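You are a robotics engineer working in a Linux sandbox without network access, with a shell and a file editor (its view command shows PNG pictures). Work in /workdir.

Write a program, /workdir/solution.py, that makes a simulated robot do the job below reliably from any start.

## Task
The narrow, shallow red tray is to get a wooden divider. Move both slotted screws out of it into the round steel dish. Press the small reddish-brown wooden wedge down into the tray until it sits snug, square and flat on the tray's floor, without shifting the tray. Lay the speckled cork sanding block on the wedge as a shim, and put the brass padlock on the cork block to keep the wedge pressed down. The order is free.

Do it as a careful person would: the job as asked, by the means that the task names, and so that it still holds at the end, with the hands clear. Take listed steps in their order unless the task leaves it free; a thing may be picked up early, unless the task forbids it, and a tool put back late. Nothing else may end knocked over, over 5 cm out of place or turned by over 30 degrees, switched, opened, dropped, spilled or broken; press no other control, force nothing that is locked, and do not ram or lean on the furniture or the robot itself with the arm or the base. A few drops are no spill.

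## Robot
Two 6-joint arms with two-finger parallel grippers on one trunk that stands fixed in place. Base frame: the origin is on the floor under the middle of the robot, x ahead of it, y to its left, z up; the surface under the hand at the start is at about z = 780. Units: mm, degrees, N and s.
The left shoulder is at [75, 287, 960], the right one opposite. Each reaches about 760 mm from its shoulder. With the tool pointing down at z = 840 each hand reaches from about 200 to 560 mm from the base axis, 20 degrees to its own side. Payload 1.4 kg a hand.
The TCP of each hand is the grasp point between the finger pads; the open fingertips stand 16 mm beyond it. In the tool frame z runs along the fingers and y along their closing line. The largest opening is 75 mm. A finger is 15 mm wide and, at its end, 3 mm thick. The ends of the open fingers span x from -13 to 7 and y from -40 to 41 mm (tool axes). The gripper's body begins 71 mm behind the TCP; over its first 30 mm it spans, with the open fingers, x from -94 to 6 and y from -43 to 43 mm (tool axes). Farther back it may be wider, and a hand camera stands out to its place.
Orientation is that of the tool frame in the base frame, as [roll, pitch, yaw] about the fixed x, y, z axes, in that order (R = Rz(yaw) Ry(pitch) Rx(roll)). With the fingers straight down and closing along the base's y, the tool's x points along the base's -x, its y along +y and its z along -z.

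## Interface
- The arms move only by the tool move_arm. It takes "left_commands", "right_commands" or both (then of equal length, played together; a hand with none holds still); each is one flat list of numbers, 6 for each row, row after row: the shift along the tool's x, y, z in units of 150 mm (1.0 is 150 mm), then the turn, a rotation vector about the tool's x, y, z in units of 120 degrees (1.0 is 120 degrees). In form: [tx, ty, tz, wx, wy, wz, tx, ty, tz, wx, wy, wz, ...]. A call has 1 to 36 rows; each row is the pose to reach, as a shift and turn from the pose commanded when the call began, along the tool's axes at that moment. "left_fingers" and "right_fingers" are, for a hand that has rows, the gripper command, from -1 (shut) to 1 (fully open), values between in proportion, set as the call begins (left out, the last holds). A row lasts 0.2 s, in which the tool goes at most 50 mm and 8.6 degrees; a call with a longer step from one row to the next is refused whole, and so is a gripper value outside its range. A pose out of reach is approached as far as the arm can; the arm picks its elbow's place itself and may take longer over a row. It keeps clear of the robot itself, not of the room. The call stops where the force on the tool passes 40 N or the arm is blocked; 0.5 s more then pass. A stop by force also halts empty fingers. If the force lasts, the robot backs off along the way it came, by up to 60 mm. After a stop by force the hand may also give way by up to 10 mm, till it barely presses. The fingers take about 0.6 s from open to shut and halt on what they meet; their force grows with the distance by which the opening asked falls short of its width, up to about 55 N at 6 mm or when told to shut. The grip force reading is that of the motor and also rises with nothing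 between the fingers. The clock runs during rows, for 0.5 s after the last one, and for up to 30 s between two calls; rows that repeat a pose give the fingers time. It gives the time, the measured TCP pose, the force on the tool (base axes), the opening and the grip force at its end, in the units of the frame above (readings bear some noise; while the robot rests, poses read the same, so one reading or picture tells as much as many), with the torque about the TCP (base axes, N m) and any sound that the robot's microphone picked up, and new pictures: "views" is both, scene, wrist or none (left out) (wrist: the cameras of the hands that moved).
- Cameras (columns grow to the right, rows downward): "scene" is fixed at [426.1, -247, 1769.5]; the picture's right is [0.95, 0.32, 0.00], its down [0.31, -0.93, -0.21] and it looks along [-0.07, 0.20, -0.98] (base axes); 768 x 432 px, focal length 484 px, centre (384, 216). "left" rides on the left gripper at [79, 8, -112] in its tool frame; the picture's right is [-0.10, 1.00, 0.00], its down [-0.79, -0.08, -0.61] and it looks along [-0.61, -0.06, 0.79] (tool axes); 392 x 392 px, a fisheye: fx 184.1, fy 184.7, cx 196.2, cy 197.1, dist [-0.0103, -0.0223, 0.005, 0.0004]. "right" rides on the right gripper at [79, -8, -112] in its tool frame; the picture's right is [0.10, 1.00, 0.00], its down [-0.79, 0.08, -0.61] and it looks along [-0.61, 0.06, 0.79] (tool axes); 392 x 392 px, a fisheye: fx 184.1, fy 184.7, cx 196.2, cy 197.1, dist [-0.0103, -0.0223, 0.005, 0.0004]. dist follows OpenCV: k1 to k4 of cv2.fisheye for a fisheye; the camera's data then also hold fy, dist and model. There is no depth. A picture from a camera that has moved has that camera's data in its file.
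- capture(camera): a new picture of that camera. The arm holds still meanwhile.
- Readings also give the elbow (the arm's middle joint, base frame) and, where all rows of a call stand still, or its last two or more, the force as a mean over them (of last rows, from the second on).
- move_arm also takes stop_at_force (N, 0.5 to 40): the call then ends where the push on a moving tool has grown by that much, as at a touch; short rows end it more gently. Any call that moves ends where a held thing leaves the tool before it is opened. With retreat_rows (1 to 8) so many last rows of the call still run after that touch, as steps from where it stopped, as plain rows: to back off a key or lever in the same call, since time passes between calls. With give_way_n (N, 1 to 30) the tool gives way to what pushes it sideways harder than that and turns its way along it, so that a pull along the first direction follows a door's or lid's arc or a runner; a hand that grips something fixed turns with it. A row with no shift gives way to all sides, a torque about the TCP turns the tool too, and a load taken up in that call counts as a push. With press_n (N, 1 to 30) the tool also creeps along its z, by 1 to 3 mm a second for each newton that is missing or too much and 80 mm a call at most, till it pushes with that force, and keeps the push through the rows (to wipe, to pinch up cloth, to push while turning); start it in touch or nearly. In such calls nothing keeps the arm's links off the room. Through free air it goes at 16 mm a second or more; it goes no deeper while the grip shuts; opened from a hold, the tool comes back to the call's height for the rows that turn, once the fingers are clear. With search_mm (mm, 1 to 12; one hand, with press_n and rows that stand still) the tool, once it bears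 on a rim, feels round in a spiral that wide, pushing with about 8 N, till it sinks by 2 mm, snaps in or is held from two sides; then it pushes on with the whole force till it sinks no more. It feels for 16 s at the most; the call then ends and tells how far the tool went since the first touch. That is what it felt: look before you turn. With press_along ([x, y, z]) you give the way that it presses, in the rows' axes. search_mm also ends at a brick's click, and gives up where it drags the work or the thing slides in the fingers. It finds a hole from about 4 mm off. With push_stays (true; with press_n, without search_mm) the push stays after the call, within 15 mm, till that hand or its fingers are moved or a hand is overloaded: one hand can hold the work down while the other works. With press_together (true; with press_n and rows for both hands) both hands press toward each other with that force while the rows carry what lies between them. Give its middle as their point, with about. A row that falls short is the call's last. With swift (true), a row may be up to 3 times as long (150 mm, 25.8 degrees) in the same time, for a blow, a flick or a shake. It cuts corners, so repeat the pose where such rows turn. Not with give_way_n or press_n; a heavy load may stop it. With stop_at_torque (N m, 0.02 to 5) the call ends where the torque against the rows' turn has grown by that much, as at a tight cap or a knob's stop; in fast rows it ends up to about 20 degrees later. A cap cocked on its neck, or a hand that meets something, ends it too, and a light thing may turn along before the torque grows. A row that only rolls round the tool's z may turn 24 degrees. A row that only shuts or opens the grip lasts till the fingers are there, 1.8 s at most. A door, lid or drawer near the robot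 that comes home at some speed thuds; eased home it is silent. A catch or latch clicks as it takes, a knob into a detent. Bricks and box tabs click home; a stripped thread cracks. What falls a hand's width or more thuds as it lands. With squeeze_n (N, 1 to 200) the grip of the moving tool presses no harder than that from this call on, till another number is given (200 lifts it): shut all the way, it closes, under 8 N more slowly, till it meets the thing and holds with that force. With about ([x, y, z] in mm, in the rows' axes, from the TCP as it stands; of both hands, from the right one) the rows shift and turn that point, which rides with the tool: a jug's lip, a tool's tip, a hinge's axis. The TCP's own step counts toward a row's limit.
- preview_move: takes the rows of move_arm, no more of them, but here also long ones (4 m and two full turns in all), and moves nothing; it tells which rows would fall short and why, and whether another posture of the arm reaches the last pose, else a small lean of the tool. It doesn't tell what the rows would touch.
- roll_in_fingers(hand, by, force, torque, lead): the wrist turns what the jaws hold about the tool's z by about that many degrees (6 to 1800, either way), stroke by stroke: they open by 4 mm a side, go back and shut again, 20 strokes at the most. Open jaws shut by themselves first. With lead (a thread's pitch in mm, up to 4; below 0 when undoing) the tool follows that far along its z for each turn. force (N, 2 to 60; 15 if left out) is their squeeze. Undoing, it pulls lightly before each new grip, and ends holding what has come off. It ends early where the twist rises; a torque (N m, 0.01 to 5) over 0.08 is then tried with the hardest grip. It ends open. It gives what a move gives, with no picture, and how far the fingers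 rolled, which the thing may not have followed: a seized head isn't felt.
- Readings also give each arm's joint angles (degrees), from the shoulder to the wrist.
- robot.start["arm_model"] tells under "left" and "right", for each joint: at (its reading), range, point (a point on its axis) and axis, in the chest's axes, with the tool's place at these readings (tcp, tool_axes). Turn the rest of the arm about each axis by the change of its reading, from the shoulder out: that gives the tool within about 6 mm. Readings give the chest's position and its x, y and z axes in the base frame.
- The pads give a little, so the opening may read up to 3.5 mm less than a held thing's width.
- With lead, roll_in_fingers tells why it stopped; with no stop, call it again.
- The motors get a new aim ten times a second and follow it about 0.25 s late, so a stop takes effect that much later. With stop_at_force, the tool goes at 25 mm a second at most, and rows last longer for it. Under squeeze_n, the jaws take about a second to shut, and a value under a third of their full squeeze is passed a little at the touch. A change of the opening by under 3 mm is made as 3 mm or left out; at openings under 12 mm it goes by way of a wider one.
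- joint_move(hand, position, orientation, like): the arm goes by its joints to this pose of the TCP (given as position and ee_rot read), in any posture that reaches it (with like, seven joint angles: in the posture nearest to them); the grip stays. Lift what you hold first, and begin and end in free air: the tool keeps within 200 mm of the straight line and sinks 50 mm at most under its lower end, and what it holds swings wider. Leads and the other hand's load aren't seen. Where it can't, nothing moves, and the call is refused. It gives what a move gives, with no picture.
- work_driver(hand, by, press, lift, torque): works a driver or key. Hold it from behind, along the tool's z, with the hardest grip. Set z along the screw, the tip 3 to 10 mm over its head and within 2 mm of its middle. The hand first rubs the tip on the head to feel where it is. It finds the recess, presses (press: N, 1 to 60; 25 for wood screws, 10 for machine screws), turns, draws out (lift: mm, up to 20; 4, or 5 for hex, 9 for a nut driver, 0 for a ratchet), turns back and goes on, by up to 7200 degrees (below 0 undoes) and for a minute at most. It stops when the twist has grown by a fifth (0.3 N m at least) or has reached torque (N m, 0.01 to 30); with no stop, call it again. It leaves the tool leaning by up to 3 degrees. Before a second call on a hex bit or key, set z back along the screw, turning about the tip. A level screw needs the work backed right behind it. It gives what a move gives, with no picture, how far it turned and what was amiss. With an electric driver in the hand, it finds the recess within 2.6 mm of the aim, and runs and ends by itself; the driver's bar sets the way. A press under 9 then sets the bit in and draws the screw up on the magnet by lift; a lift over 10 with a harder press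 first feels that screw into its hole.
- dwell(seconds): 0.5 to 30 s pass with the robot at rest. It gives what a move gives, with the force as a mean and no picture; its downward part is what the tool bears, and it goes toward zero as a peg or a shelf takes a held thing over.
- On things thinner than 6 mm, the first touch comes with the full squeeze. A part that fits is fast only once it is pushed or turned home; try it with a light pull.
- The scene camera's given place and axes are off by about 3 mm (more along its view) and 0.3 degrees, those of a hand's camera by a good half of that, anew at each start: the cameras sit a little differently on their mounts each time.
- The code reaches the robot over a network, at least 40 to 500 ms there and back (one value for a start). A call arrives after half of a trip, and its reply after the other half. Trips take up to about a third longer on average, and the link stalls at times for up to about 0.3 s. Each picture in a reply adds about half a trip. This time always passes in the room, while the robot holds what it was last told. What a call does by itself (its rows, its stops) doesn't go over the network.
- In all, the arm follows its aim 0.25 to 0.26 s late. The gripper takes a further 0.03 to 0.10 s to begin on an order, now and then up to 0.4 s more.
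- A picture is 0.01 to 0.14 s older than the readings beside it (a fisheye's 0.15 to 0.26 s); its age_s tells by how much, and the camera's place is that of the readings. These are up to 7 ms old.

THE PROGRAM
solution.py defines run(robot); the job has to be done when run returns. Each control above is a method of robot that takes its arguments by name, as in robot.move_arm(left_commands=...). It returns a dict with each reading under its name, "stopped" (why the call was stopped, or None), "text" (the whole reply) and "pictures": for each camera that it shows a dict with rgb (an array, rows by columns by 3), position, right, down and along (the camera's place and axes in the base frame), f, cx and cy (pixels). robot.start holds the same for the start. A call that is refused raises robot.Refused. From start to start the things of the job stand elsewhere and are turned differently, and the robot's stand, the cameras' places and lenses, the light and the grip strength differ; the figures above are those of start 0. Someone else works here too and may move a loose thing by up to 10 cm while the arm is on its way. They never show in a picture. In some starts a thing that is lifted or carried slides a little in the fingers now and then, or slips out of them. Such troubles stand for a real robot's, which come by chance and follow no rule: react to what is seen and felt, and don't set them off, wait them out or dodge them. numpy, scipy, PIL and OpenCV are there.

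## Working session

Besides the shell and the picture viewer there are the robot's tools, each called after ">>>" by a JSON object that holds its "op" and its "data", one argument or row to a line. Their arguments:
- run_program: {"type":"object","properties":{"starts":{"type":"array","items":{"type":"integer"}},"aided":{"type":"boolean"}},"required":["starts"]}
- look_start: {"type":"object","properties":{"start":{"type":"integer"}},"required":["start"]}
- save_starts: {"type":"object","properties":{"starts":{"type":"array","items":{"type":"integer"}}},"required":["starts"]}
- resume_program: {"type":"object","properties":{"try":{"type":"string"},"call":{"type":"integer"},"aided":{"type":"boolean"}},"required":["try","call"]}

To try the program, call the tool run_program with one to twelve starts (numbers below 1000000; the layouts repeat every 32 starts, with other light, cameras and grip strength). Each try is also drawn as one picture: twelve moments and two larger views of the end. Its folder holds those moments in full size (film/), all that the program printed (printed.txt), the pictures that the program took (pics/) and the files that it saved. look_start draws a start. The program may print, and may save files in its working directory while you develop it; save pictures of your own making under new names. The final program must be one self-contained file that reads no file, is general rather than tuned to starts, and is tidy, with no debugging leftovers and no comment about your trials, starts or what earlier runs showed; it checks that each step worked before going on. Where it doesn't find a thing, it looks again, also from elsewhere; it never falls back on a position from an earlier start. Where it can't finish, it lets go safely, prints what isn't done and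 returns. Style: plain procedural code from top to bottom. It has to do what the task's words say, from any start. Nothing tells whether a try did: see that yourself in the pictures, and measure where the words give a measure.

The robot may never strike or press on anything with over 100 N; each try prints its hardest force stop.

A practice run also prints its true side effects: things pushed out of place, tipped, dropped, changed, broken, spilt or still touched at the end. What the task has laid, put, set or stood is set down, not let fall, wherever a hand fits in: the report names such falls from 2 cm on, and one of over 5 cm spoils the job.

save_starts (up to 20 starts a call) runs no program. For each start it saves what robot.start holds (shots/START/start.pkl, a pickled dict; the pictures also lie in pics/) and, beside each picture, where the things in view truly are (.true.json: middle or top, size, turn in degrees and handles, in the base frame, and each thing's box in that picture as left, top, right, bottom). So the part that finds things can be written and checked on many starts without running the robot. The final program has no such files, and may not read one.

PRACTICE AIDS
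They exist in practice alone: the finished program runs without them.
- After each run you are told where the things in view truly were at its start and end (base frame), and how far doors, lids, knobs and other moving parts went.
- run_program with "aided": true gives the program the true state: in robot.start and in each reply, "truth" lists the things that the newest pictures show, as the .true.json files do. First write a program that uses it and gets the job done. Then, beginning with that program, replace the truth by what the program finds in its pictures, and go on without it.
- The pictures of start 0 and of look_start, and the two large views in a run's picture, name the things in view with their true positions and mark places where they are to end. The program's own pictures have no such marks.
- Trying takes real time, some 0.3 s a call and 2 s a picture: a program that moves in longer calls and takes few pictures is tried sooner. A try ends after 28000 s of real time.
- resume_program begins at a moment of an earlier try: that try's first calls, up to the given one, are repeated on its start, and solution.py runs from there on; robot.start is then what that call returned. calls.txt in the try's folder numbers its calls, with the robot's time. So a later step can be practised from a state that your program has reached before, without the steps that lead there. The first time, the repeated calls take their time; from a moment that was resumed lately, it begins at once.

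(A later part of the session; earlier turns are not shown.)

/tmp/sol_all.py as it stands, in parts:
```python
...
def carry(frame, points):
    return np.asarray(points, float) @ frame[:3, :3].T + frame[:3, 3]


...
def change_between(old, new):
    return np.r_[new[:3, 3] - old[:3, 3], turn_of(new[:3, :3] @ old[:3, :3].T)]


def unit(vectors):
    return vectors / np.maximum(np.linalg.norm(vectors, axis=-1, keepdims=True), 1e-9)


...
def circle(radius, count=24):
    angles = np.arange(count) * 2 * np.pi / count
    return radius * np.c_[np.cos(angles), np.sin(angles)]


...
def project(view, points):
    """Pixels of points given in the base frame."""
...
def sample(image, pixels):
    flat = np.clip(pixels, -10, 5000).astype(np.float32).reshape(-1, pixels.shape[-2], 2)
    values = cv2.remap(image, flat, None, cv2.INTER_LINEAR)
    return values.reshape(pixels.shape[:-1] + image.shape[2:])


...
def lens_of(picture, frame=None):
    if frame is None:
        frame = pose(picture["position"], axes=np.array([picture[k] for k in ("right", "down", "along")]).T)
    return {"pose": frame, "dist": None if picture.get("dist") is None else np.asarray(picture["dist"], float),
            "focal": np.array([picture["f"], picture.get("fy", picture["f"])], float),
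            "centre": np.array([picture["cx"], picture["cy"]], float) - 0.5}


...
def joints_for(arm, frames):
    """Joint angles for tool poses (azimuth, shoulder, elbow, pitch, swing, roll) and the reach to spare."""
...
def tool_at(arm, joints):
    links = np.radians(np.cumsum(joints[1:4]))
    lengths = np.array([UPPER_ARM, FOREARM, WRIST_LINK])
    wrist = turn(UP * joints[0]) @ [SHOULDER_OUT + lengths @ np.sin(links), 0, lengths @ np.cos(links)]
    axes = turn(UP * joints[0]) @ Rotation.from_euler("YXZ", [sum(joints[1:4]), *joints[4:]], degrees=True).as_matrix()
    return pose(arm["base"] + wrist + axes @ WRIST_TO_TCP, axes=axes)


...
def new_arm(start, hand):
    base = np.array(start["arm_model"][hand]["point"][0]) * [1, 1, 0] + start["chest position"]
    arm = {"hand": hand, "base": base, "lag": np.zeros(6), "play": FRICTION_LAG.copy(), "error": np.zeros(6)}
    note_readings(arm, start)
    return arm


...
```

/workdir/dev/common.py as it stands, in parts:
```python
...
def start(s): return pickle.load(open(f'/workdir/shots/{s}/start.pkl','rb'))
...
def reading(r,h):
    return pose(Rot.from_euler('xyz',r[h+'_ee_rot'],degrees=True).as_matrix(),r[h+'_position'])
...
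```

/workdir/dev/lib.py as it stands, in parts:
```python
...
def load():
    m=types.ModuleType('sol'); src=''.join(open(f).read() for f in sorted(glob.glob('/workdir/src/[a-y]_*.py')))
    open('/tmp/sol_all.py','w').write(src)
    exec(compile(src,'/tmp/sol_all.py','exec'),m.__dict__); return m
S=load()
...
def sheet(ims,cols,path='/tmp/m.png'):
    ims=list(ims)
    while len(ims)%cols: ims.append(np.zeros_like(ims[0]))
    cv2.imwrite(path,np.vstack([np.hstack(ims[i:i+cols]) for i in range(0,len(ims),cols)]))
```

```bash
cd /workdir/dev; cat > t_fric.py <<'E'
from lib import *
def qj(r,h):
    sy=1 if h=='left' else -1; j=np.array(r[h+'_joint angles']); return np.array([-sy*j[0],j[1],j[3]-13.76,j[4]+13.76,sy*(90-j[5]),-sy*j[6]])
if __name__=='__main__':
  for s in [12]:
    st,L=pickle.load(open(f'../runs/006_start{s}/log.pkl','rb'))
    for h in ['right']:
        a=S.new_arm(st,h); qp=None
        for e in L:
            if e['hand']!=h: continue
            r=e['r']; q=S.joints_for(a,reading(r,h))[0][0]; j=qj(r,h)
            print(f"{e['tag']:5s} cmd",np.round(e['cmd'],1),'lag(j)',np.round(e['cmd']-j,2),'q-j',np.round(q-j,2),'dq',np.round(j-qp,1) if qp is not None else '')
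            qp=j
  for s in [1,12,20,30]:
    st,L=pickle.load(open(f'../runs/006_start{s}/log.pkl','rb'))
    for h in ['left','right']:
        B=[e for e in L if e['hand']==h and e['tag']=='big']
        for i in range(0,20,4):
            lag=np.array([e['cmd']-qj(e['r'],h) for e in B[i:i+4]]); sg=np.array(([1,1,1,1,1,1],[-1,-1,-1,-1,-1,-1],[1,1,-1,1,-1,1],[-1,-1,1,-1,1,-1]))
            print(s,h[0],i//4,'play',np.round((lag*sg).mean(0),2),'bias',np.round(lag.mean(0),2),'res',np.round((lag-lag.mean(0)-(lag*sg).mean(0)*sg).std(0),2))
E
python t_fric.py
```

```text
jm    cmd [-6.7 -6.2 93.5 82.7 -1.2 -6.6] lag(j) [-0.31 -0.61  0.5  -0.32 -0.36  0.1 ] q-j [-0.02 -0.07  0.14 -0.14 -0.02  0.08] dq 
go    cmd [14.7 13.  94.8 72.2  0.  24.3] lag(j) [ 0.33  0.3  -0.25  0.15  0.4   0.29] q-j [ 0.08 -0.06  0.05  0.05  0.03 -0.02] dq [ 20.8  18.3   2.  -11.    0.4  30.7]
big   cmd [16.7 15.  96.8 74.2  2.  26.3] lag(j) [0.33 0.4  0.45 0.25 0.3  0.29] q-j [ 0.03 -0.06  0.08 -0.07  0.04  0.08] dq [2.  1.9 1.3 1.9 2.1 2. ]
big   cmd [12.7 11.  92.8 70.2 -2.  22.3] lag(j) [-0.17 -0.4  -0.35 -0.35 -0.5  -0.21] q-j [-0.01  0.03  0.01 -0.01 -0.05  0.04] dq [-3.5 -3.2 -3.2 -3.4 -3.2 -3.5]
dwell cmd [12.7 11.  92.8 70.2 -2.  22.3] lag(j) [-0.07 -0.4  -0.35 -0.35 -0.5  -0.21] q-j [ 0.08  0.04 -0.04  0.04 -0.05  0.04] dq [-0.1  0.   0.   0.   0.   0. ]
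big   cmd [16.7 15.  92.8 74.2 -2.  26.3] lag(j) [ 0.23  0.5  -0.25  0.25 -0.1   0.09] q-j [-0.02 -0.02  0.06 -0.05 -0.06 -0.02] dq [ 3.7  3.1 -0.1  3.4 -0.4  3.7]
big   cmd [12.7 11.  96.8 70.2  2.  22.3] lag(j) [-0.17 -0.8   0.45 -0.45  0.1  -0.31] q-j [-0.02 -0.03 -0.01 -0.01  0.03 -0.02] dq [-3.6 -2.7  3.3 -3.3  3.8 -3.6]
go    cmd [ 17.5  30.5  69.6  75.   -1.1 -12.5] lag(j) [ 0.25  0.61 -0.43  0.54 -0.19 -0.33] q-j [ 0.03 -0.01  0.08 -0.01  0.01  0.09] dq [  4.3  18.1 -26.3   3.8  -2.8 -34.8]
big   cmd [ 19.5  32.5  71.6  77.    0.9 -10.5] lag(j) [0.25 0.31 0.47 0.14 0.31 0.37] q-j [ 0.04  0.04 -0.    0.05  0.07 -0.06] dq [2.  2.3 1.1 2.4 1.5 1.3]
big   cmd [ 15.5  28.5  67.6  73.   -3.1 -14.5] lag(j) [-0.15 -0.69 -0.13 -0.36 -0.29 -0.33] q-j [ 0.01  0.05  0.02 -0.08  0.01  0.02] dq [-3.6 -3.  -3.4 -3.5 -3.4 -3.3]
dwell cmd [ 15.5  28.5  67.6  73.   -3.1 -14.5] lag(j) [-0.15 -0.69 -0.13 -0.26 -0.29 -0.33] q-j [ 0.01  0.05 -0.    0.04  0.01  0.02] dq [ 0.   0.   0.  -0.1  0.   0. ]
big   cmd [ 19.5  32.5  67.6  77.   -3.1 -10.5] lag(j) [ 0.15  0.81 -0.33  0.24 -0.09  0.37] q-j [0.   0.07 0.01 0.01 0.08 0.02] dq [ 3.7  2.5  0.2  3.5 -0.2  3.3]
big   cmd [ 15.5  28.5  71.6  73.    0.9 -14.5] lag(j) [-0.15 -0.79  0.27 -0.26  0.31 -0.33] q-j [ 0.04  0.04 -0.07 -0.01  0.01  0.01] dq [-3.7 -2.4  3.4 -3.5  3.6 -3.3]
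small cmd [ 15.6  28.9  71.3  73.2   0.7 -14.3] lag(j) [-0.03 -0.39 -0.13  0.04  0.11 -0.13] q-j [ 0.03  0.03 -0.06 -0.01  0.01  0.01] dq [ 0.   0.   0.1 -0.1  0.   0. ]
small cmd [ 15.7  29.3  71.   73.4   0.5 -14.1] lag(j) [-0.21  0.01 -0.33 -0.16 -0.09  0.07] q-j [ 0.    0.04 -0.01 -0.05 -0.01  0.07] dq [ 0.3  0.  -0.1  0.4  0.   0. ]
small cmd [ 15.8  29.7  70.7  73.6   0.3 -13.9] lag(j) [-0.09  0.41 -0.63  0.14 -0.29  0.27] q-j [-0.01 -0.01  0.06 -0.06 -0.03  0.05] dq [ 0.   0.   0.  -0.1  0.   0. ]
small cmd [ 15.9  30.1  70.4  73.8   0.1 -13.7] lag(j) [ 0.03  0.41 -0.23 -0.06 -0.29  0.07] q-j [-0.02 -0.    0.01 -0.07  0.   -0.05] dq [ 0.   0.4 -0.7  0.4 -0.2  0.4]
small cmd [ 16.1  30.5  70.1  74.   -0.1 -13.5] lag(j) [ 0.05  0.71 -0.53  0.24 -0.39  0.17] q-j [-0.02 -0.02 -0.02  0.    0.02 -0.05] dq [ 0.1  0.1  0.  -0.1 -0.1  0.1]
small cmd [ 16.2  30.9  69.8  74.2  -0.3 -13.3] lag(j) [ 0.17  0.71 -0.43  0.14 -0.09  0.37] q-j [-0.01  0.    0.   -0.01 -0.02 -0.05] dq [ 0.   0.4 -0.4  0.3 -0.5  0. ]
small cmd [ 16.3  31.3  69.5  74.4  -0.5 -13.1] lag(j) [ 0.19  0.91 -0.73  0.44 -0.29  0.47] q-j [ 0.   -0.03 -0.04  0.06  0.03  0.06] dq [ 0.1  0.2  0.  -0.1  0.   0.1]
small cmd [ 16.4  31.7  69.2  74.6  -0.7 -12.9] lag(j) [ 0.11  0.51 -0.13 -0.16 -0.29  0.17] q-j [-0.   -0.05  0.15 -0.13  0.02  0.04] dq [ 0.2  0.8 -0.9  0.8 -0.2  0.5]
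small cmd [ 16.5  32.1  68.9  74.8  -0.9 -12.7] lag(j) [ 0.23  0.81 -0.43  0.04 -0.19  0.27] q-j [ 0.04  0.04  0.09 -0.1   0.06  0.09] dq [ 0.   0.1  0.   0.  -0.3  0.1]
go    cmd [ 16.7  49.1  38.3  82.8  -1.8 -10.2] lag(j) [ 0.16  0.83 -0.98  0.41 -0.29  0.11] q-j [ 0.05  0.04  0.1  -0.14  0.05  0.01] dq [  0.2  17.  -30.1   7.6  -0.8   2.7]
big   cmd [18.7 51.1 40.3 84.8  0.2 -8.2] lag(j) [0.26 0.63 0.42 0.11 0.51 0.51] q-j [ 0.01  0.02  0.07 -0.01  0.05  0.04] dq [1.9 2.2 0.6 2.3 1.2 1.6]
big   cmd [ 14.7  47.1  36.3  80.8  -3.8 -12.2] lag(j) [-0.24 -0.97 -0.38 -0.29 -0.59 -0.19] q-j [ 0.    0.07 -0.07  0.04  0.05  0.08] dq [-3.5 -2.4 -3.2 -3.6 -2.9 -3.3]
dwell cmd [ 14.7  47.1  36.3  80.8  -3.8 -12.2] lag(j) [-0.24 -0.97 -0.38 -0.29 -0.59 -0.19] q-j [-0.03  0.07 -0.17  0.05  0.02  0.06] dq [0. 0. 0. 0. 0. 0.]
big   cmd [18.7 51.1 36.3 84.8 -3.8 -8.2] lag(j) [ 0.06  0.83  0.22  0.41 -0.29  0.31] q-j [-0.02  0.03 -0.02  0.   -0.02 -0.01] dq [ 3.7  2.2 -0.6  3.3 -0.3  3.5]
big   cmd [ 14.7  47.1  40.3  80.8   0.2 -12.2] lag(j) [-0.14 -0.77  0.12 -0.29  0.31 -0.29] q-j [-0.02 -0.02  0.15 -0.15  0.02 -0.01] dq [-3.8 -2.4  4.1 -3.3  3.4 -3.4]
go    cmd [ 23.6  52.2  34.4  69.2  -6.5 -14.1] lag(j) [-0.05  0.6  -0.33 -0.07 -0.39 -0.32] q-j [-0.02 -0.07  0.14 -0.06 -0.   -0.03] dq [  8.9   3.7  -5.4 -11.8  -6.   -1.9]
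big   cmd [ 25.6  54.2  36.4  71.2  -4.5 -12.1] lag(j) [0.25 0.2  0.37 0.03 0.21 0.38] q-j [ 0.05  0.08  0.02  0.06 -0.01 -0.05] dq [1.7 2.4 1.3 1.9 1.4 1.3]
big   cmd [ 21.6  50.2  32.4  67.2  -8.5 -16.1] lag(j) [-0.15 -0.5  -0.43  0.33 -0.39 -0.32] q-j [ 0.02  0.1  -0.11  0.08  0.05  0.04] dq [-3.6 -3.3 -3.2 -4.3 -3.4 -3.3]
dwell cmd [ 21.6  50.2  32.4  67.2  -8.5 -16.1] lag(j) [-0.15 -0.5  -0.53  0.33 -0.39 -0.32] q-j [-0.    0.07 -0.16  0.06  0.04  0.03] dq [0.  0.  0.1 0.  0.  0. ]
big   cmd [ 25.6  54.2  32.4  71.2  -8.5 -12.1] lag(j) [ 0.25  0.6  -0.23  0.13 -0.09  0.38] q-j [ 0.04  0.06 -0.01 -0.    0.02 -0.01] dq [ 3.6  2.9 -0.3  4.2 -0.3  3.3]
big   cmd [ 21.6  50.2  36.4  67.2  -4.5 -16.1] lag(j) [-0.15 -0.6  -0.43 -0.27 -0.09 -0.32] q-j [ 0.03 -0.03  0.09 -0.06 -0.03 -0.03] dq [-3.6 -2.8  4.2 -3.6  4.  -3.3]
go    cmd [18.9 59.  25.7 60.7 16.8 22.8] lag(j) [-0.28  1.61 -1.99  0.8   0.24  0.29] q-j [ 0.   -0.03  0.1  -0.02 -0.11 -0.03] dq [-2.6  6.6 -9.1 -7.6 21.  38.3]
big   cmd [20.9 61.  27.7 62.7 18.8 24.8] lag(j) [0.32 0.31 0.01 0.2  0.54 0.49] q-j [ 0.01 -0.1   0.08 -0.02 -0.05 -0.04] dq [1.4 3.3 0.  2.6 1.7 1.8]
big   cmd [16.9 57.  23.7 58.7 14.8 20.8] lag(j) [-0.28 -0.79 -0.19 -0.1  -0.56 -0.21] q-j [ 0.03 -0.   -0.03 -0.04 -0.06 -0.02] dq [-3.4 -2.9 -3.8 -3.7 -2.9 -3.3]
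dwell cmd [16.9 57.  23.7 58.7 14.8 20.8] lag(j) [-0.28 -0.79 -0.19 -0.1  -0.56 -0.21] q-j [ 0.05  0.07 -0.18  0.08  0.04 -0.  ] dq [0. 0. 0. 0. 0. 0.]
big   cmd [20.9 61.  23.7 62.7 14.8 24.8] lag(j) [ 0.12  1.51 -0.69  0.5  -0.16  0.09] q-j [-0.04  0.03  0.06 -0.07 -0.02 -0.02] dq [ 3.6  1.7  0.5  3.4 -0.4  3.7]
big   cmd [16.9 57.  27.7 58.7 18.8 20.8] lag(j) [-0.28 -0.19 -1.49  0.6   0.24 -0.31] q-j [-0.05  0.03 -0.01  0.05  0.04  0.04] dq [-3.6 -2.3  4.8 -4.1  3.6 -3.6]
small cmd [17.  57.4 27.4 58.9 18.6 21. ] lag(j) [-0.16  0.61 -1.39  0.3   0.04 -0.11] q-j [-0.02  0.19 -0.25  0.16 -0.06 -0.01] dq [ 0.  -0.4 -0.4  0.5  0.   0. ]
small cmd [17.2 57.8 27.1 59.1 18.4 21.2] lag(j) [-0.14  0.81 -1.29  0.6  -0.16  0.09] q-j [ 0.03 -0.01  0.03 -0.07 -0.05  0.06] dq [ 0.1  0.2 -0.4 -0.1  0.   0. ]
small cmd [17.3 58.2 26.8 59.3 18.2 21.4] lag(j) [-0.02  1.11 -1.29  0.5  -0.16  0.19] q-j [ 0.02  0.01  0.    0.   -0.02 -0.01] dq [ 0.   0.1 -0.3  0.3 -0.2  0.1]
small cmd [17.4 58.6 26.5 59.5 18.  21.6] lag(j) [ 0.    1.31 -1.29  0.7  -0.26  0.39] q-j [-0.    0.1  -0.14  0.13  0.03  0.05] dq [ 0.1  0.2 -0.3  0.  -0.1  0. ]
small cmd [17.5 59.  26.2 59.7 17.8 21.8] lag(j) [ 0.12  1.21 -1.29  1.   -0.16  0.29] q-j [ 0.06 -0.02  0.06  0.03 -0.05 -0.03] dq [ 0.   0.5 -0.3 -0.1 -0.3  0.3]
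small cmd [17.6 59.4 25.9 59.9 17.6 22. ] lag(j) [ 0.14  1.11 -1.09  0.7  -0.26  0.39] q-j [ 0.01  0.02 -0.08  0.07  0.03  0.03] dq [ 0.1  0.5 -0.5  0.5 -0.1  0.1]
small cmd [17.8 59.8 25.6 60.1 17.4 22.2] lag(j) [ 0.16  0.41  0.31 -0.2  -0.46  0.19] q-j [ 0.02  0.2  -0.44  0.22  0.05  0.01] dq [ 0.1  1.1 -1.7  1.1  0.   0.4]
small cmd [17.9 60.2 25.3 60.3 17.2 22.4] lag(j) [ 0.18  0.51 -1.29  0.4  -0.16  0.29] q-j [ 0.01 -0.04  0.12 -0.14  0.08  0.06] dq [ 0.1  0.3  1.3 -0.4 -0.5  0.1]
small cmd [18.  60.6 25.  60.5 17.  22.6] lag(j) [ 0.2   0.81 -0.39  0.1  -0.36  0.19] q-j [ 0.04 -0.07  0.28 -0.16 -0.03  0.04] dq [ 0.1  0.1 -1.2  0.5  0.   0.3]
go    cmd [-33.1  -5.8  93.1  84.3  -5.4 -32.7] lag(j) [-0.44 -0.41  0.58 -0.16 -0.35 -0.33] q-j [-0.04 -0.01  0.1  -0.06 -0.03 -0.04] dq [-50.5 -65.2  67.1  24.1 -22.5 -54.8]
1 l 0 play [0.18 0.5  0.35 0.05 0.18 0.3 ] bias [ 0.08 -0.03 -0.41  0.19  0.03 -0.05] res [0.15 0.11 0.11 0.11 0.04 0.16]
1 l 1 play [0.03 0.65 0.12 0.1  0.38 0.23] bias [-0.18 -0.19  0.1   0.2   0.05 -0.21] res [0.04 0.14 0.19 0.11 0.13 0.04]
1 l 2 play [ 0.17  0.5   0.13 -0.12  0.3   0.35] bias [ 0.26 -0.29 -0.   -0.04  0.17  0.2 ] res [0.04 0.14 0.43 0.13 0.14 0.11]
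1 l 3 play [-0.03  0.87  0.17  0.15  0.4   0.2 ] bias [ 0.03 -0.59  1.18 -0.88  0.08  0.07] res [0.11 0.39 0.65 0.3  0.05 0.22]
1 l 4 play [0.15 1.05 0.5  0.55 0.25 0.33] bias [-0.06  0.09  0.09 -0.27 -0.03  0.06] res [0.16 0.14 0.07 0.05 0.16 0.13]
1 r 0 play [0.3  0.6  0.25 0.18 0.3  0.33] bias [-0.07  0.3  -0.24 -0.14 -0.1   0.01] res [0.16 0.22 0.15 0.22 0.07 0.19]
1 r 1 play [0.27 0.6  0.4  0.17 0.17 0.37] bias [ 0.13 -0.14  0.39 -0.26  0.04  0.14] res [0.22 0.4  0.22 0.4  0.04 0.36]
1 r 2 play [ 0.12  0.68  0.1  -0.03  0.25  0.35] bias [-0.07 -0.84  1.34 -0.69  0.01 -0.09] res [0.04 0.15 0.38 0.25 0.11 0.11]
1 r 3 play [0.12 0.88 0.43 0.32 0.3  0.35] bias [-0.23  0.27 -0.82  0.28 -0.04 -0.12] res [0.11 0.4  0.18 0.3  0.05 0.15]
1 r 4 play [0.22 1.12 0.93 0.58 0.25 0.4 ] bias [-0.2   0.13 -0.34  0.1  -0.11 -0.21] res [0.15 0.62 0.61 0.54 0.07 0.14]
12 l 0 play [0.23 0.55 0.12 0.1  0.25 0.23] bias [ 0.08 -0.18  0.05 -0.04  0.05  0.12] res [0.08 0.05 0.18 0.11 0.07 0.04]
12 l 1 play [0.22 0.75 0.25 0.25 0.32 0.3 ] bias [-0.03 -0.09  0.25 -0.18 -0.05 -0.14] res [0.08 0.16 0.11 0.16 0.18 0.05]
12 l 2 play [0.08 0.9  0.15 0.18 0.4  0.3 ] bias [-0.04 -0.24  0.15 -0.11  0.07  0.1 ] res [0.11 0.32 0.25 0.29 0.16 0.14]
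12 l 3 play [0.12 0.92 0.33 0.35 0.23 0.35] bias [ 0.03 -0.54  0.8  -0.55  0.1   0.07] res [0.04 0.22 0.59 0.39 0.11 0.05]
12 l 4 play [0.15 0.85 0.32 0.25 0.3  0.18] bias [ 0.04 -0.16 -0.01 -0.05  0.07  0.01] res [0.   0.25 0.26 0.32 0.11 0.08]
12 r 0 play [0.23 0.53 0.38 0.32 0.25 0.23] bias [ 0.05 -0.08  0.07 -0.07 -0.05 -0.04] res [0.04 0.15 0.04 0.04 0.16 0.08]
12 r 1 play [0.17 0.65 0.3  0.25 0.25 0.35] bias [ 0.03 -0.09  0.07 -0.06  0.06  0.02] res [0.04 0.18 0.1  0.05 0.07 0.  ]
12 r 2 play [0.18 0.8  0.17 0.27 0.42 0.32] bias [-0.02 -0.07  0.09 -0.01 -0.01  0.09] res [0.08 0.1  0.24 0.11 0.13 0.08]
12 r 3 play [0.2  0.47 0.15 0.03 0.15 0.35] bias [ 0.05 -0.08 -0.18  0.06 -0.09  0.03] res [0.   0.15 0.29 0.22 0.15 0.  ]
12 r 4 play [ 0.25  0.7  -0.15  0.05  0.38  0.28] bias [-0.03  0.21 -0.59  0.3   0.01  0.02] res [0.07 0.47 0.56 0.27 0.18 0.15]
20 l 0 play [0.2  0.6  0.43 0.15 0.25 0.3 ] bias [-0.15  0.21 -0.32  0.08 -0.05 -0.15] res [0.05 0.25 0.26 0.16 0.1  0.07]
20 l 1 play [0.2  0.75 0.2  0.28 0.32 0.33] bias [-0.1  -0.34  0.39 -0.33 -0.05 -0.21] res [0.11 0.11 0.21 0.08 0.22 0.08]
20 l 2 play [0.12 0.8  0.55 0.12 0.23 0.23] bias [ 0.06 -0.09  0.07 -0.04  0.04  0.03] res [0.18 0.29 0.2  0.33 0.18 0.13]
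20 l 3 play [0.15 0.45 0.22 0.02 0.25 0.15] bias [-0.05  0.34 -0.84  0.26  0.18 -0.03] res [0.05 0.25 0.77 0.18 0.1  0.05]
20 l 4 play [0.13 1.15 0.12 0.67 0.25 0.23] bias [-0.04 -0.21  0.12  0.2  -0.13 -0.09] res [0.08 0.07 0.33 0.24 0.1  0.08]
20 r 0 play [0.18 0.45 0.4  0.1  0.33 0.25] bias [ 0.15 -0.01 -0.37  0.18  0.02  0.04] res [0.08 0.05 0.16 0.16 0.08 0.07]
20 r 1 play [ 0.17  0.68 -0.08  0.1   0.3   0.33] bias [ 0.08  0.13  0.23 -0.04  0.11  0.04] res [0.13 0.18 0.15 0.07 0.07 0.11]
20 r 2 play [ 0.02  0.65 -0.03  0.    0.28  0.17] bias [-0.12 -0.27  0.22 -0.22  0.04 -0.11] res [0.15 0.25 0.26 0.11 0.08 0.19]
20 r 3 play [ 0.1   1.02 -0.23  0.38  0.47  0.25] bias [ 0.1   0.08 -0.13 -0.07  0.09  0.13] res [0.11 0.11 0.18 0.18 0.08 0.1 ]
20 r 4 play [0.08 1.22 0.02 0.6  0.4  0.3 ] bias [-0.1   0.24 -0.8   0.38 -0.06 -0.06] res [0.08 0.13 0.53 0.05 0.07 0.11]
30 l 0 play [0.2  0.58 0.17 0.3  0.18 0.07] bias [ 0.15 -0.21  0.4  -0.39  0.03  0.12] res [0.11 0.37 0.22 0.16 0.04 0.24]
30 l 1 play [0.15 0.6  0.6  0.2  0.28 0.3 ] bias [ 0.2  -0.34  0.25  0.02  0.05  0.26] res [0.07 0.29 0.22 0.36 0.08 0.11]
30 l 2 play [0.12 0.72 0.3  0.1  0.23 0.35] bias [ 0.21 -0.47  0.35 -0.09  0.09  0.2 ] res [0.08 0.13 0.38 0.3  0.15 0.05]
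30 l 3 play [0.07 1.3  0.77 0.72 0.35 0.2 ] bias [-0.12 -0.06  0.1  -0.12 -0.02 -0.13] res [0.19 0.43 0.84 0.53 0.14 0.14]
30 l 4 play [ 0.18  0.85 -0.25  0.32  0.35  0.18] bias [ 0.01 -0.96  1.92 -0.88  0.07 -0.09] res [0.15 0.05 0.16 0.13 0.07 0.04]
30 r 0 play [0.08 0.62 0.42 0.   0.27 0.17] bias [-0.3   0.17 -0.18 -0.05  0.02 -0.39] res [0.13 0.15 0.43 0.2  0.11 0.08]
30 r 1 play [ 0.15  0.75 -0.05  0.52  0.23  0.23] bias [ 0.25 -0.19  0.42 -0.24  0.04  0.19] res [0.05 0.21 0.   0.13 0.08 0.04]
30 r 2 play [ 0.15  1.   -0.15  0.62  0.27  0.27] bias [ 0.01 -0.17  0.47 -0.16  0.04 -0.06] res [0.1  0.16 0.58 0.23 0.11 0.08]
30 r 3 play [0.1  1.03 0.92 0.43 0.27 0.38] bias [-0.05  0.22 -0.8   0.51 -0.01 -0.04] res [0.16 0.62 0.29 0.63 0.18 0.11]
30 r 4 play [ 0.1   0.85 -0.88  0.2   0.25  0.22] bias [-0.13 -0.14  0.23 -0.15  0.04 -0.03] res [0.05 0.42 0.65 0.43 0.11 0.13]
```

```bash
cd /workdir/dev; cat > t_fric2.py <<'E'
from lib import *
from t_fric import qj
def jac(a,q):
    T=S.tool_at(a,q); return np.array([S.change_between(T,S.tool_at(a,q+0.01*d))/0.01 for d in np.eye(6)]).T
A=[];b=[];rows=[]
for s in [1,12,20,30]:
    st,L=pickle.load(open(f'../runs/006_start{s}/log.pkl','rb'))
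    for h in ['left','right']:
        a=S.new_arm(st,h); qp=None
        for e in L:
            if e['hand']!=h: continue
            r=e['r']; q=qj(r,h)
            if qp is not None and e['tag'] in('go','big'):
                dc=e['cmd']-cp; sg=np.where(abs(dc)>1.5,np.sign(dc),sg); J=jac(a,q)
                l=np.radians(np.cumsum(q[1:4])); t4=0.35*np.sin(l[2]); t3=t4+np.sin(l[1]); t2=t3+1.4*np.sin(l[0])
                F=np.c_[np.diag(sg),np.eye(6)[1]*sg[1]*t2,np.eye(6)[2]*sg[2]*t3,np.eye(6)[3]*sg[3]*t4,np.eye(6)[1]*t2,np.eye(6)[2]*t3,np.eye(6)[3]*t4]
                W=np.diag([1,1,1,5,5,5])
                A.append(W@J@F); b.append(W@J@(e['cmd']-q)); rows.append((s,h,e['tag'],r['t'],t2,t3,t4))
            elif qp is None: sg=np.zeros(6)
            qp=q; cp=e['cmd']
x=np.linalg.lstsq(np.vstack(A),np.concatenate(b),rcond=None)[0]; print(x)
R=np.array([bb-aa@x for aa,bb in zip(A,b)])/[1,1,1,5,5,5]; print(R.std(0))
for r,row in list(zip(R,rows))[26:104]: print(*row[:4],np.round(row[4:],2),np.round(r,1))
print('autocorr',[(k,np.round((R[k:]*R[:-k]).mean(0)/R.var(0),2)) for k in (1,2,3,5)])
E
python t_fric2.py
```

```text
[ 0.12  0.23  0.7   0.2   0.26  0.24  0.24 -0.51  0.87 -0.02 -0.03  0.53]
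[1.41 1.44 2.56 0.23 0.34 0.16]
1 right go 77.4 [1.25 0.96 0.  ] [-0.1  0.3 -0.2 -0.4  0.3  0.1]
1 right big 78.5 [ 1.25  0.9  -0.03] [ 0.4  2.  -0.  -0.   0.1 -0. ]
1 right big 80.0 [1.27 1.   0.03] [ 2.4  0.5 -1.1  0.2  0.1 -0.2]
1 right big 84.0 [ 1.28  0.95 -0.01] [ 1.9  0.2 -2.3  0.1 -0.   0.1]
1 right big 85.2 [1.24 0.96 0.01] [ 0.8 -1.5  0.2  0.1 -0.1 -0.2]
1 right go 87.4 [1.72 1.02 0.03] [-0.4  1.9  0.1  0.2 -0.1  0.2]
1 right big 88.6 [ 1.72  0.97 -0.  ] [-1.4  2.2  0.3  0.2 -0.5  0. ]
1 right big 90.0 [1.74 1.05 0.06] [-1.9  1.6  0.1 -0.   0.1 -0.2]
1 right big 93.9 [1.74 1.01 0.03] [-2.   0.6 -2.9 -0.4  0.6  0. ]
1 right big 95.3 [1.7  1.02 0.04] [ 0.8 -2.3 -2.1  0.  -0.   0.2]
1 right go 106.0 [2.12 1.06 0.06] [-2.   3.8 -0.3  0.7 -0.   0.2]
1 right big 107.2 [2.12 1.03 0.03] [-1.1 -1.2 -1.4 -0.1 -0.1 -0.2]
1 right big 108.6 [2.14 1.08 0.09] [-2.4 -0.9  2.  -0.   0.   0.1]
1 right big 112.6 [2.14 1.05 0.05] [-1.9 -1.5 -0.1 -0.  -0.1  0.1]
1 right big 114.0 [2.11 1.06 0.06] [-0.3 -0.9  0.4  0.2 -0.3  0.1]
1 right go 115.6 [2.23 1.14 0.15] [ 2.6 -3.6  0.2 -0.1  0.1  0. ]
1 right big 116.8 [2.24 1.11 0.11] [ 2.1  0.3  2.6  0.2 -0.5 -0.2]
1 right big 118.2 [2.25 1.16 0.17] [ 2.4 -1.2  2.1  0.2 -0.2 -0.1]
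1 right big 122.2 [2.25 1.14 0.14] [ 2.8 -2.5 -2.8 -0.2  0.3 -0.2]
1 right big 123.6 [2.23 1.15 0.15] [ 3.1 -1.3  2.6  0.1 -0.5  0.1]
1 right go 126.0 [2.39 1.19 0.2 ] [ 0.5 -2.4 -1.4  0.1  0.  -0.2]
1 right big 127.4 [2.39 1.17 0.17] [ 0.1  1.4  0.1  0.1 -0.  -0. ]
1 right big 129.0 [2.39 1.21 0.22] [ 2.2 -3.3 -0.  -0.2  0.  -0. ]
1 right big 133.0 [2.39 1.19 0.19] [ 2.2 -2.3 -2.9 -0.1  0.2 -0. ]
1 right big 134.4 [2.39 1.2  0.2 ] [ 0.3 -2.4  2.5  0.1 -0.4  0.1]
1 right go 147.1 [0.91 1.05 0.05] [ 1.1 -2.1 -3.   0.1  0.  -0.1]
12 left go 3.5 [1.27 0.96 0.  ] [-0.7  0.9  0.1  0.5  0.2  0. ]
12 left big 4.8 [ 1.27  0.9  -0.03] [ 1.3  0.   1.1 -0.1 -0.3 -0. ]
12 left big 6.2 [1.3  1.   0.03] [ 0.  -0.2  0.6  0.  -0.1 -0.3]
12 left big 10.3 [ 1.31  0.94 -0.01] [-0.2  1.1 -0.4 -0.2 -0.1  0.2]
12 left big 11.6 [1.26 0.96 0.01] [-1.2  0.5  0.4 -0.   0.1 -0.1]
12 left go 13.4 [1.7  1.01 0.03] [ 1.5 -0.4  1.1 -0.3 -0.5 -0. ]
12 left big 14.7 [ 1.7   0.97 -0.01] [ 0.2  0.3 -0.5 -0.2 -0.1  0.2]
12 left big 16.2 [1.72 1.05 0.06] [-0.2 -0.9  0.2  0.2 -0.2  0.1]
12 left big 20.2 [1.73 1.01 0.02] [-2.2  0.8 -3.1  0.2  0.7  0.2]
12 left big 21.7 [1.69 1.02 0.03] [-0.4  0.3 -0.1  0.  -0.2  0.1]
12 left go 33.9 [2.11 1.06 0.06] [ 2.   0.5  1.5 -0.1 -0.6  0.2]
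12 left big 35.1 [2.11 1.02 0.02] [ 0.8 -1.1  1.8 -0.3 -0.5 -0.2]
12 left big 36.6 [2.13 1.08 0.09] [-0.4 -0.5  1.4  0.1 -0.3  0.1]
12 left big 40.7 [2.12 1.05 0.05] [-1.  -0.6 -3.   0.   0.5 -0.3]
12 left big 42.1 [2.11 1.06 0.06] [ 0.2  0.5  2.8 -0.3 -0.1 -0.1]
12 left go 44.6 [2.28 1.11 0.12] [-1.2  0.1  1.2 -0.2 -0.1 -0. ]
12 left big 45.9 [2.28 1.09 0.09] [-0.   0.3 -1.  -0.1 -0.3 -0.2]
12 left big 47.3 [2.29 1.13 0.15] [-0.9  0.9 -1.1  0.   0.   0.1]
12 left big 51.4 [2.29 1.11 0.11] [ 0.3 -0.5  0.7 -0.2 -0.1 -0.2]
12 left big 52.9 [2.28 1.12 0.12] [ 0.9 -0.8  3.7 -0.2 -0.6  0. ]
12 left go 55.3 [2.36 1.21 0.21] [ -1.5   0.6 -15.1   0.4   1.3  -0.1]
12 left big 56.8 [2.36 1.18 0.18] [ 1.   0.2  1.4 -0.2 -0.5  0.1]
12 left big 58.4 [2.37 1.23 0.23] [ 1.5 -0.1  4.5 -0.1 -0.6  0.1]
12 left big 62.5 [2.37 1.21 0.21] [-0.4  0.3 -2.7 -0.1  0.4 -0. ]
12 left big 64.0 [2.35 1.21 0.21] [ 0.2 -0.4  1.5 -0.1 -0.1 -0.2]
12 left go 77.2 [0.92 1.05 0.05] [-1.4 -0.6 -1.3 -0.4  0.4 -0.1]
12 right go 80.2 [1.26 0.95 0.  ] [-0.1 -0.1  1.8 -0.4 -0.2  0.2]
12 right big 81.5 [ 1.26  0.9  -0.03] [-1.8  0.4 -0.2 -0.1  0.2  0.2]
12 right big 82.9 [1.27 1.   0.03] [ 1.   0.7 -0.2  0.3 -0.  -0.1]
12 right big 87.0 [ 1.29  0.94 -0.01] [-0.3 -0.1  0.1 -0.2 -0.   0.3]
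12 right big 88.3 [1.24 0.96 0.01] [-0.3  0.1  0.   0.2 -0.2  0. ]
12 right go 90.5 [1.72 1.02 0.03] [-0.3  0.6  0.9 -0.1  0.   0.2]
12 right big 91.8 [ 1.72  0.97 -0.  ] [-1.1  0.5  0.6 -0.  -0.1  0. ]
12 right big 93.2 [1.73 1.05 0.06] [ 0.3 -0.1 -0.3  0.  -0.1  0.1]
12 right big 97.3 [1.74 1.01 0.02] [ 0.3 -0.1 -0.8 -0.2  0.  -0.1]
12 right big 98.8 [1.71 1.02 0.04] [-0.2 -0.5  0.2 -0.1 -0.   0.1]
12 right go 109.9 [2.11 1.06 0.06] [ 1.4  4.3  2.3  0.6 -0.4  0.5]
12 right big 111.2 [2.11 1.03 0.03] [-0.7  0.4 -0.8 -0.2  0.  -0.2]
12 right big 112.7 [2.12 1.08 0.09] [ 1.2  0.2  2.4  0.4 -0.3 -0.1]
12 right big 116.8 [2.13 1.05 0.06] [-2.1 -1.1 -2.9 -0.2  0.7 -0.1]
12 right big 118.4 [2.1  1.07 0.07] [ 0.4 -0.3 -0.1 -0.  -0.1  0. ]
12 right go 120.1 [2.24 1.14 0.14] [ 0.6 -1.1  1.8  0.1 -0.1 -0. ]
12 right big 121.3 [2.25 1.11 0.11] [ 0.2  1.7  3.3  0.3 -0.5  0. ]
12 right big 122.8 [2.25 1.17 0.17] [-1.4 -0.6 -2.1 -0.2  0.6  0.1]
12 right big 126.9 [2.26 1.13 0.14] [ 0.9  1.4  1.6  0.1 -0.4 -0.1]
12 right big 128.4 [2.23 1.15 0.15] [ 1.5  1.2  0.8  0.4 -0.2  0.2]
12 right go 130.8 [2.38 1.2  0.2 ] [ 1.9 -1.   0.9  0.   0.1 -0.2]
12 right big 132.3 [2.39 1.17 0.17] [ 1.3  2.1  5.   0.2 -0.8 -0.1]
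12 right big 133.9 [2.4  1.21 0.22] [-0.2 -0.9 -0.7  0.2  0.2  0. ]
12 right big 138.0 [2.4  1.19 0.2 ] [ 1.   0.1 -4.3 -0.2  0.2  0.1]
12 right big 139.5 [2.38 1.2  0.2 ] [ 1.7 -1.2  1.3 -0.   0.  -0.1]
12 right go 152.7 [0.92 1.05 0.05] [-0.6 -1.  -2.2  0.1  0.  -0.2]
autocorr [(1, array([ 0.32,  0.27, -0.08, -0.  , -0.18, -0.05])), (2, array([ 0.17,  0.23, -0.02, -0.03, -0.03,  0.05])), (3, array([ 0.02,  0.09,  0.13, -0.01,  0.03, -0.02])), (5, array([-0.04,  0.02,  0.1 ,  0.02,  0.13,  0.12]))]
```

```bash
cd /workdir/dev; cat > t_hand.py <<'E'
from lib import *
C=[]
for s in range(32):
    st=start(s); p=st['pictures']['scene']; v=S.lens_of(p)
    for h in ('left','right'):
        T=reading(st,h); c=S.carry(T,[50,0,-100]); px=S.project(v,c); d=S.unit(c-v['pose'][:3,3])@T[:3,:3]
        if 50<px[0]<718 and 50<px[1]<382: C.append((abs(d[1]),s,h,p,T))
for s in [1,3,12,20,24,30]:
    st,L=pickle.load(open(f'../runs/005_start{s}/log.pkl','rb'))
C.sort(key=lambda x:-x[0]); print([(round(c[0],2),c[1],c[2]) for c in C])
ims=[]
for _,s,h,p,T in C[:6]:
    v=S.lens_of(p); x,z=np.meshgrid(np.arange(-140,160,.5),np.arange(-260,40,.5)); P=S.carry(T,np.stack([x,0*x,z],-1))
    im=S.sample(np.ascontiguousarray(p['rgb'][:,:,::-1]),S.project(v,P)); im=(255*(im/255.)**.6).astype(np.uint8)
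    for g in range(-100,160,50): cv2.line(im,((g+140)*2,0),((g+140)*2,600),(0,255,255),1)
    for g in range(-250,40,50): cv2.line(im,(0,(g+260)*2),(600,(g+260)*2),(0,255,255),1)
    cv2.circle(im,((79+140)*2,(260-112)*2),4,(0,0,255),-1); ims.append(im)
sheet(ims,3)
E
python t_hand.py
```

```text
[(np.float64(0.79), 23, 'left'), (np.float64(0.77), 31, 'left'), (np.float64(0.69), 23, 'right'), (np.float64(0.66), 31, 'right'), (np.float64(0.65), 24, 'left'), (np.float64(0.53), 12, 'left'), (np.float64(0.52), 27, 'left'), (np.float64(0.51), 5, 'right'), (np.float64(0.5), 28, 'right'), (np.float64(0.49), 17, 'right'), (np.float64(0.49), 24, 'right'), (np.float64(0.46), 22, 'left'), (np.float64(0.43), 2, 'right'), (np.float64(0.42), 0, 'left'), (np.float64(0.42), 16, 'right'), (np.float64(0.39), 11, 'right'), (np.float64(0.39), 30, 'right'), (np.float64(0.33), 12, 'right'), (np.float64(0.3), 13, 'right'), (np.float64(0.27), 20, 'right'), (np.float64(0.27), 27, 'right'), (np.float64(0.25), 25, 'right'), (np.float64(0.23), 28, 'left'), (np.float64(0.23), 15, 'left'), (np.float64(0.21), 18, 'right'), (np.float64(0.2), 22, 'right'), (np.float64(0.19), 26, 'right'), (np.float64(0.19), 2, 'left'), (np.float64(0.17), 9, 'left'), (np.float64(0.16), 25, 'left'), (np.float64(0.15), 26, 'left'), (np.float64(0.13), 29, 'right'), (np.float64(0.12), 11, 'left'), (np.float64(0.11), 16, 'left'), (np.float64(0.11), 21, 'right'), (np.float64(0.1), 4, 'left'), (np.float64(0.09), 30, 'left'), (np.float64(0.09), 10, 'right'), (np.float64(0.08), 14, 'right'), (np.float64(0.08), 9, 'right'), (np.float64(0.07), 19, 'left'), (np.float64(0.06), 20, 'left'), (np.float64(0.05), 3, 'right'), (np.float64(0.04), 17, 'left'), (np.float64(0.02), 15, 'right'), (np.float64(0.0), 0, 'right')]
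```

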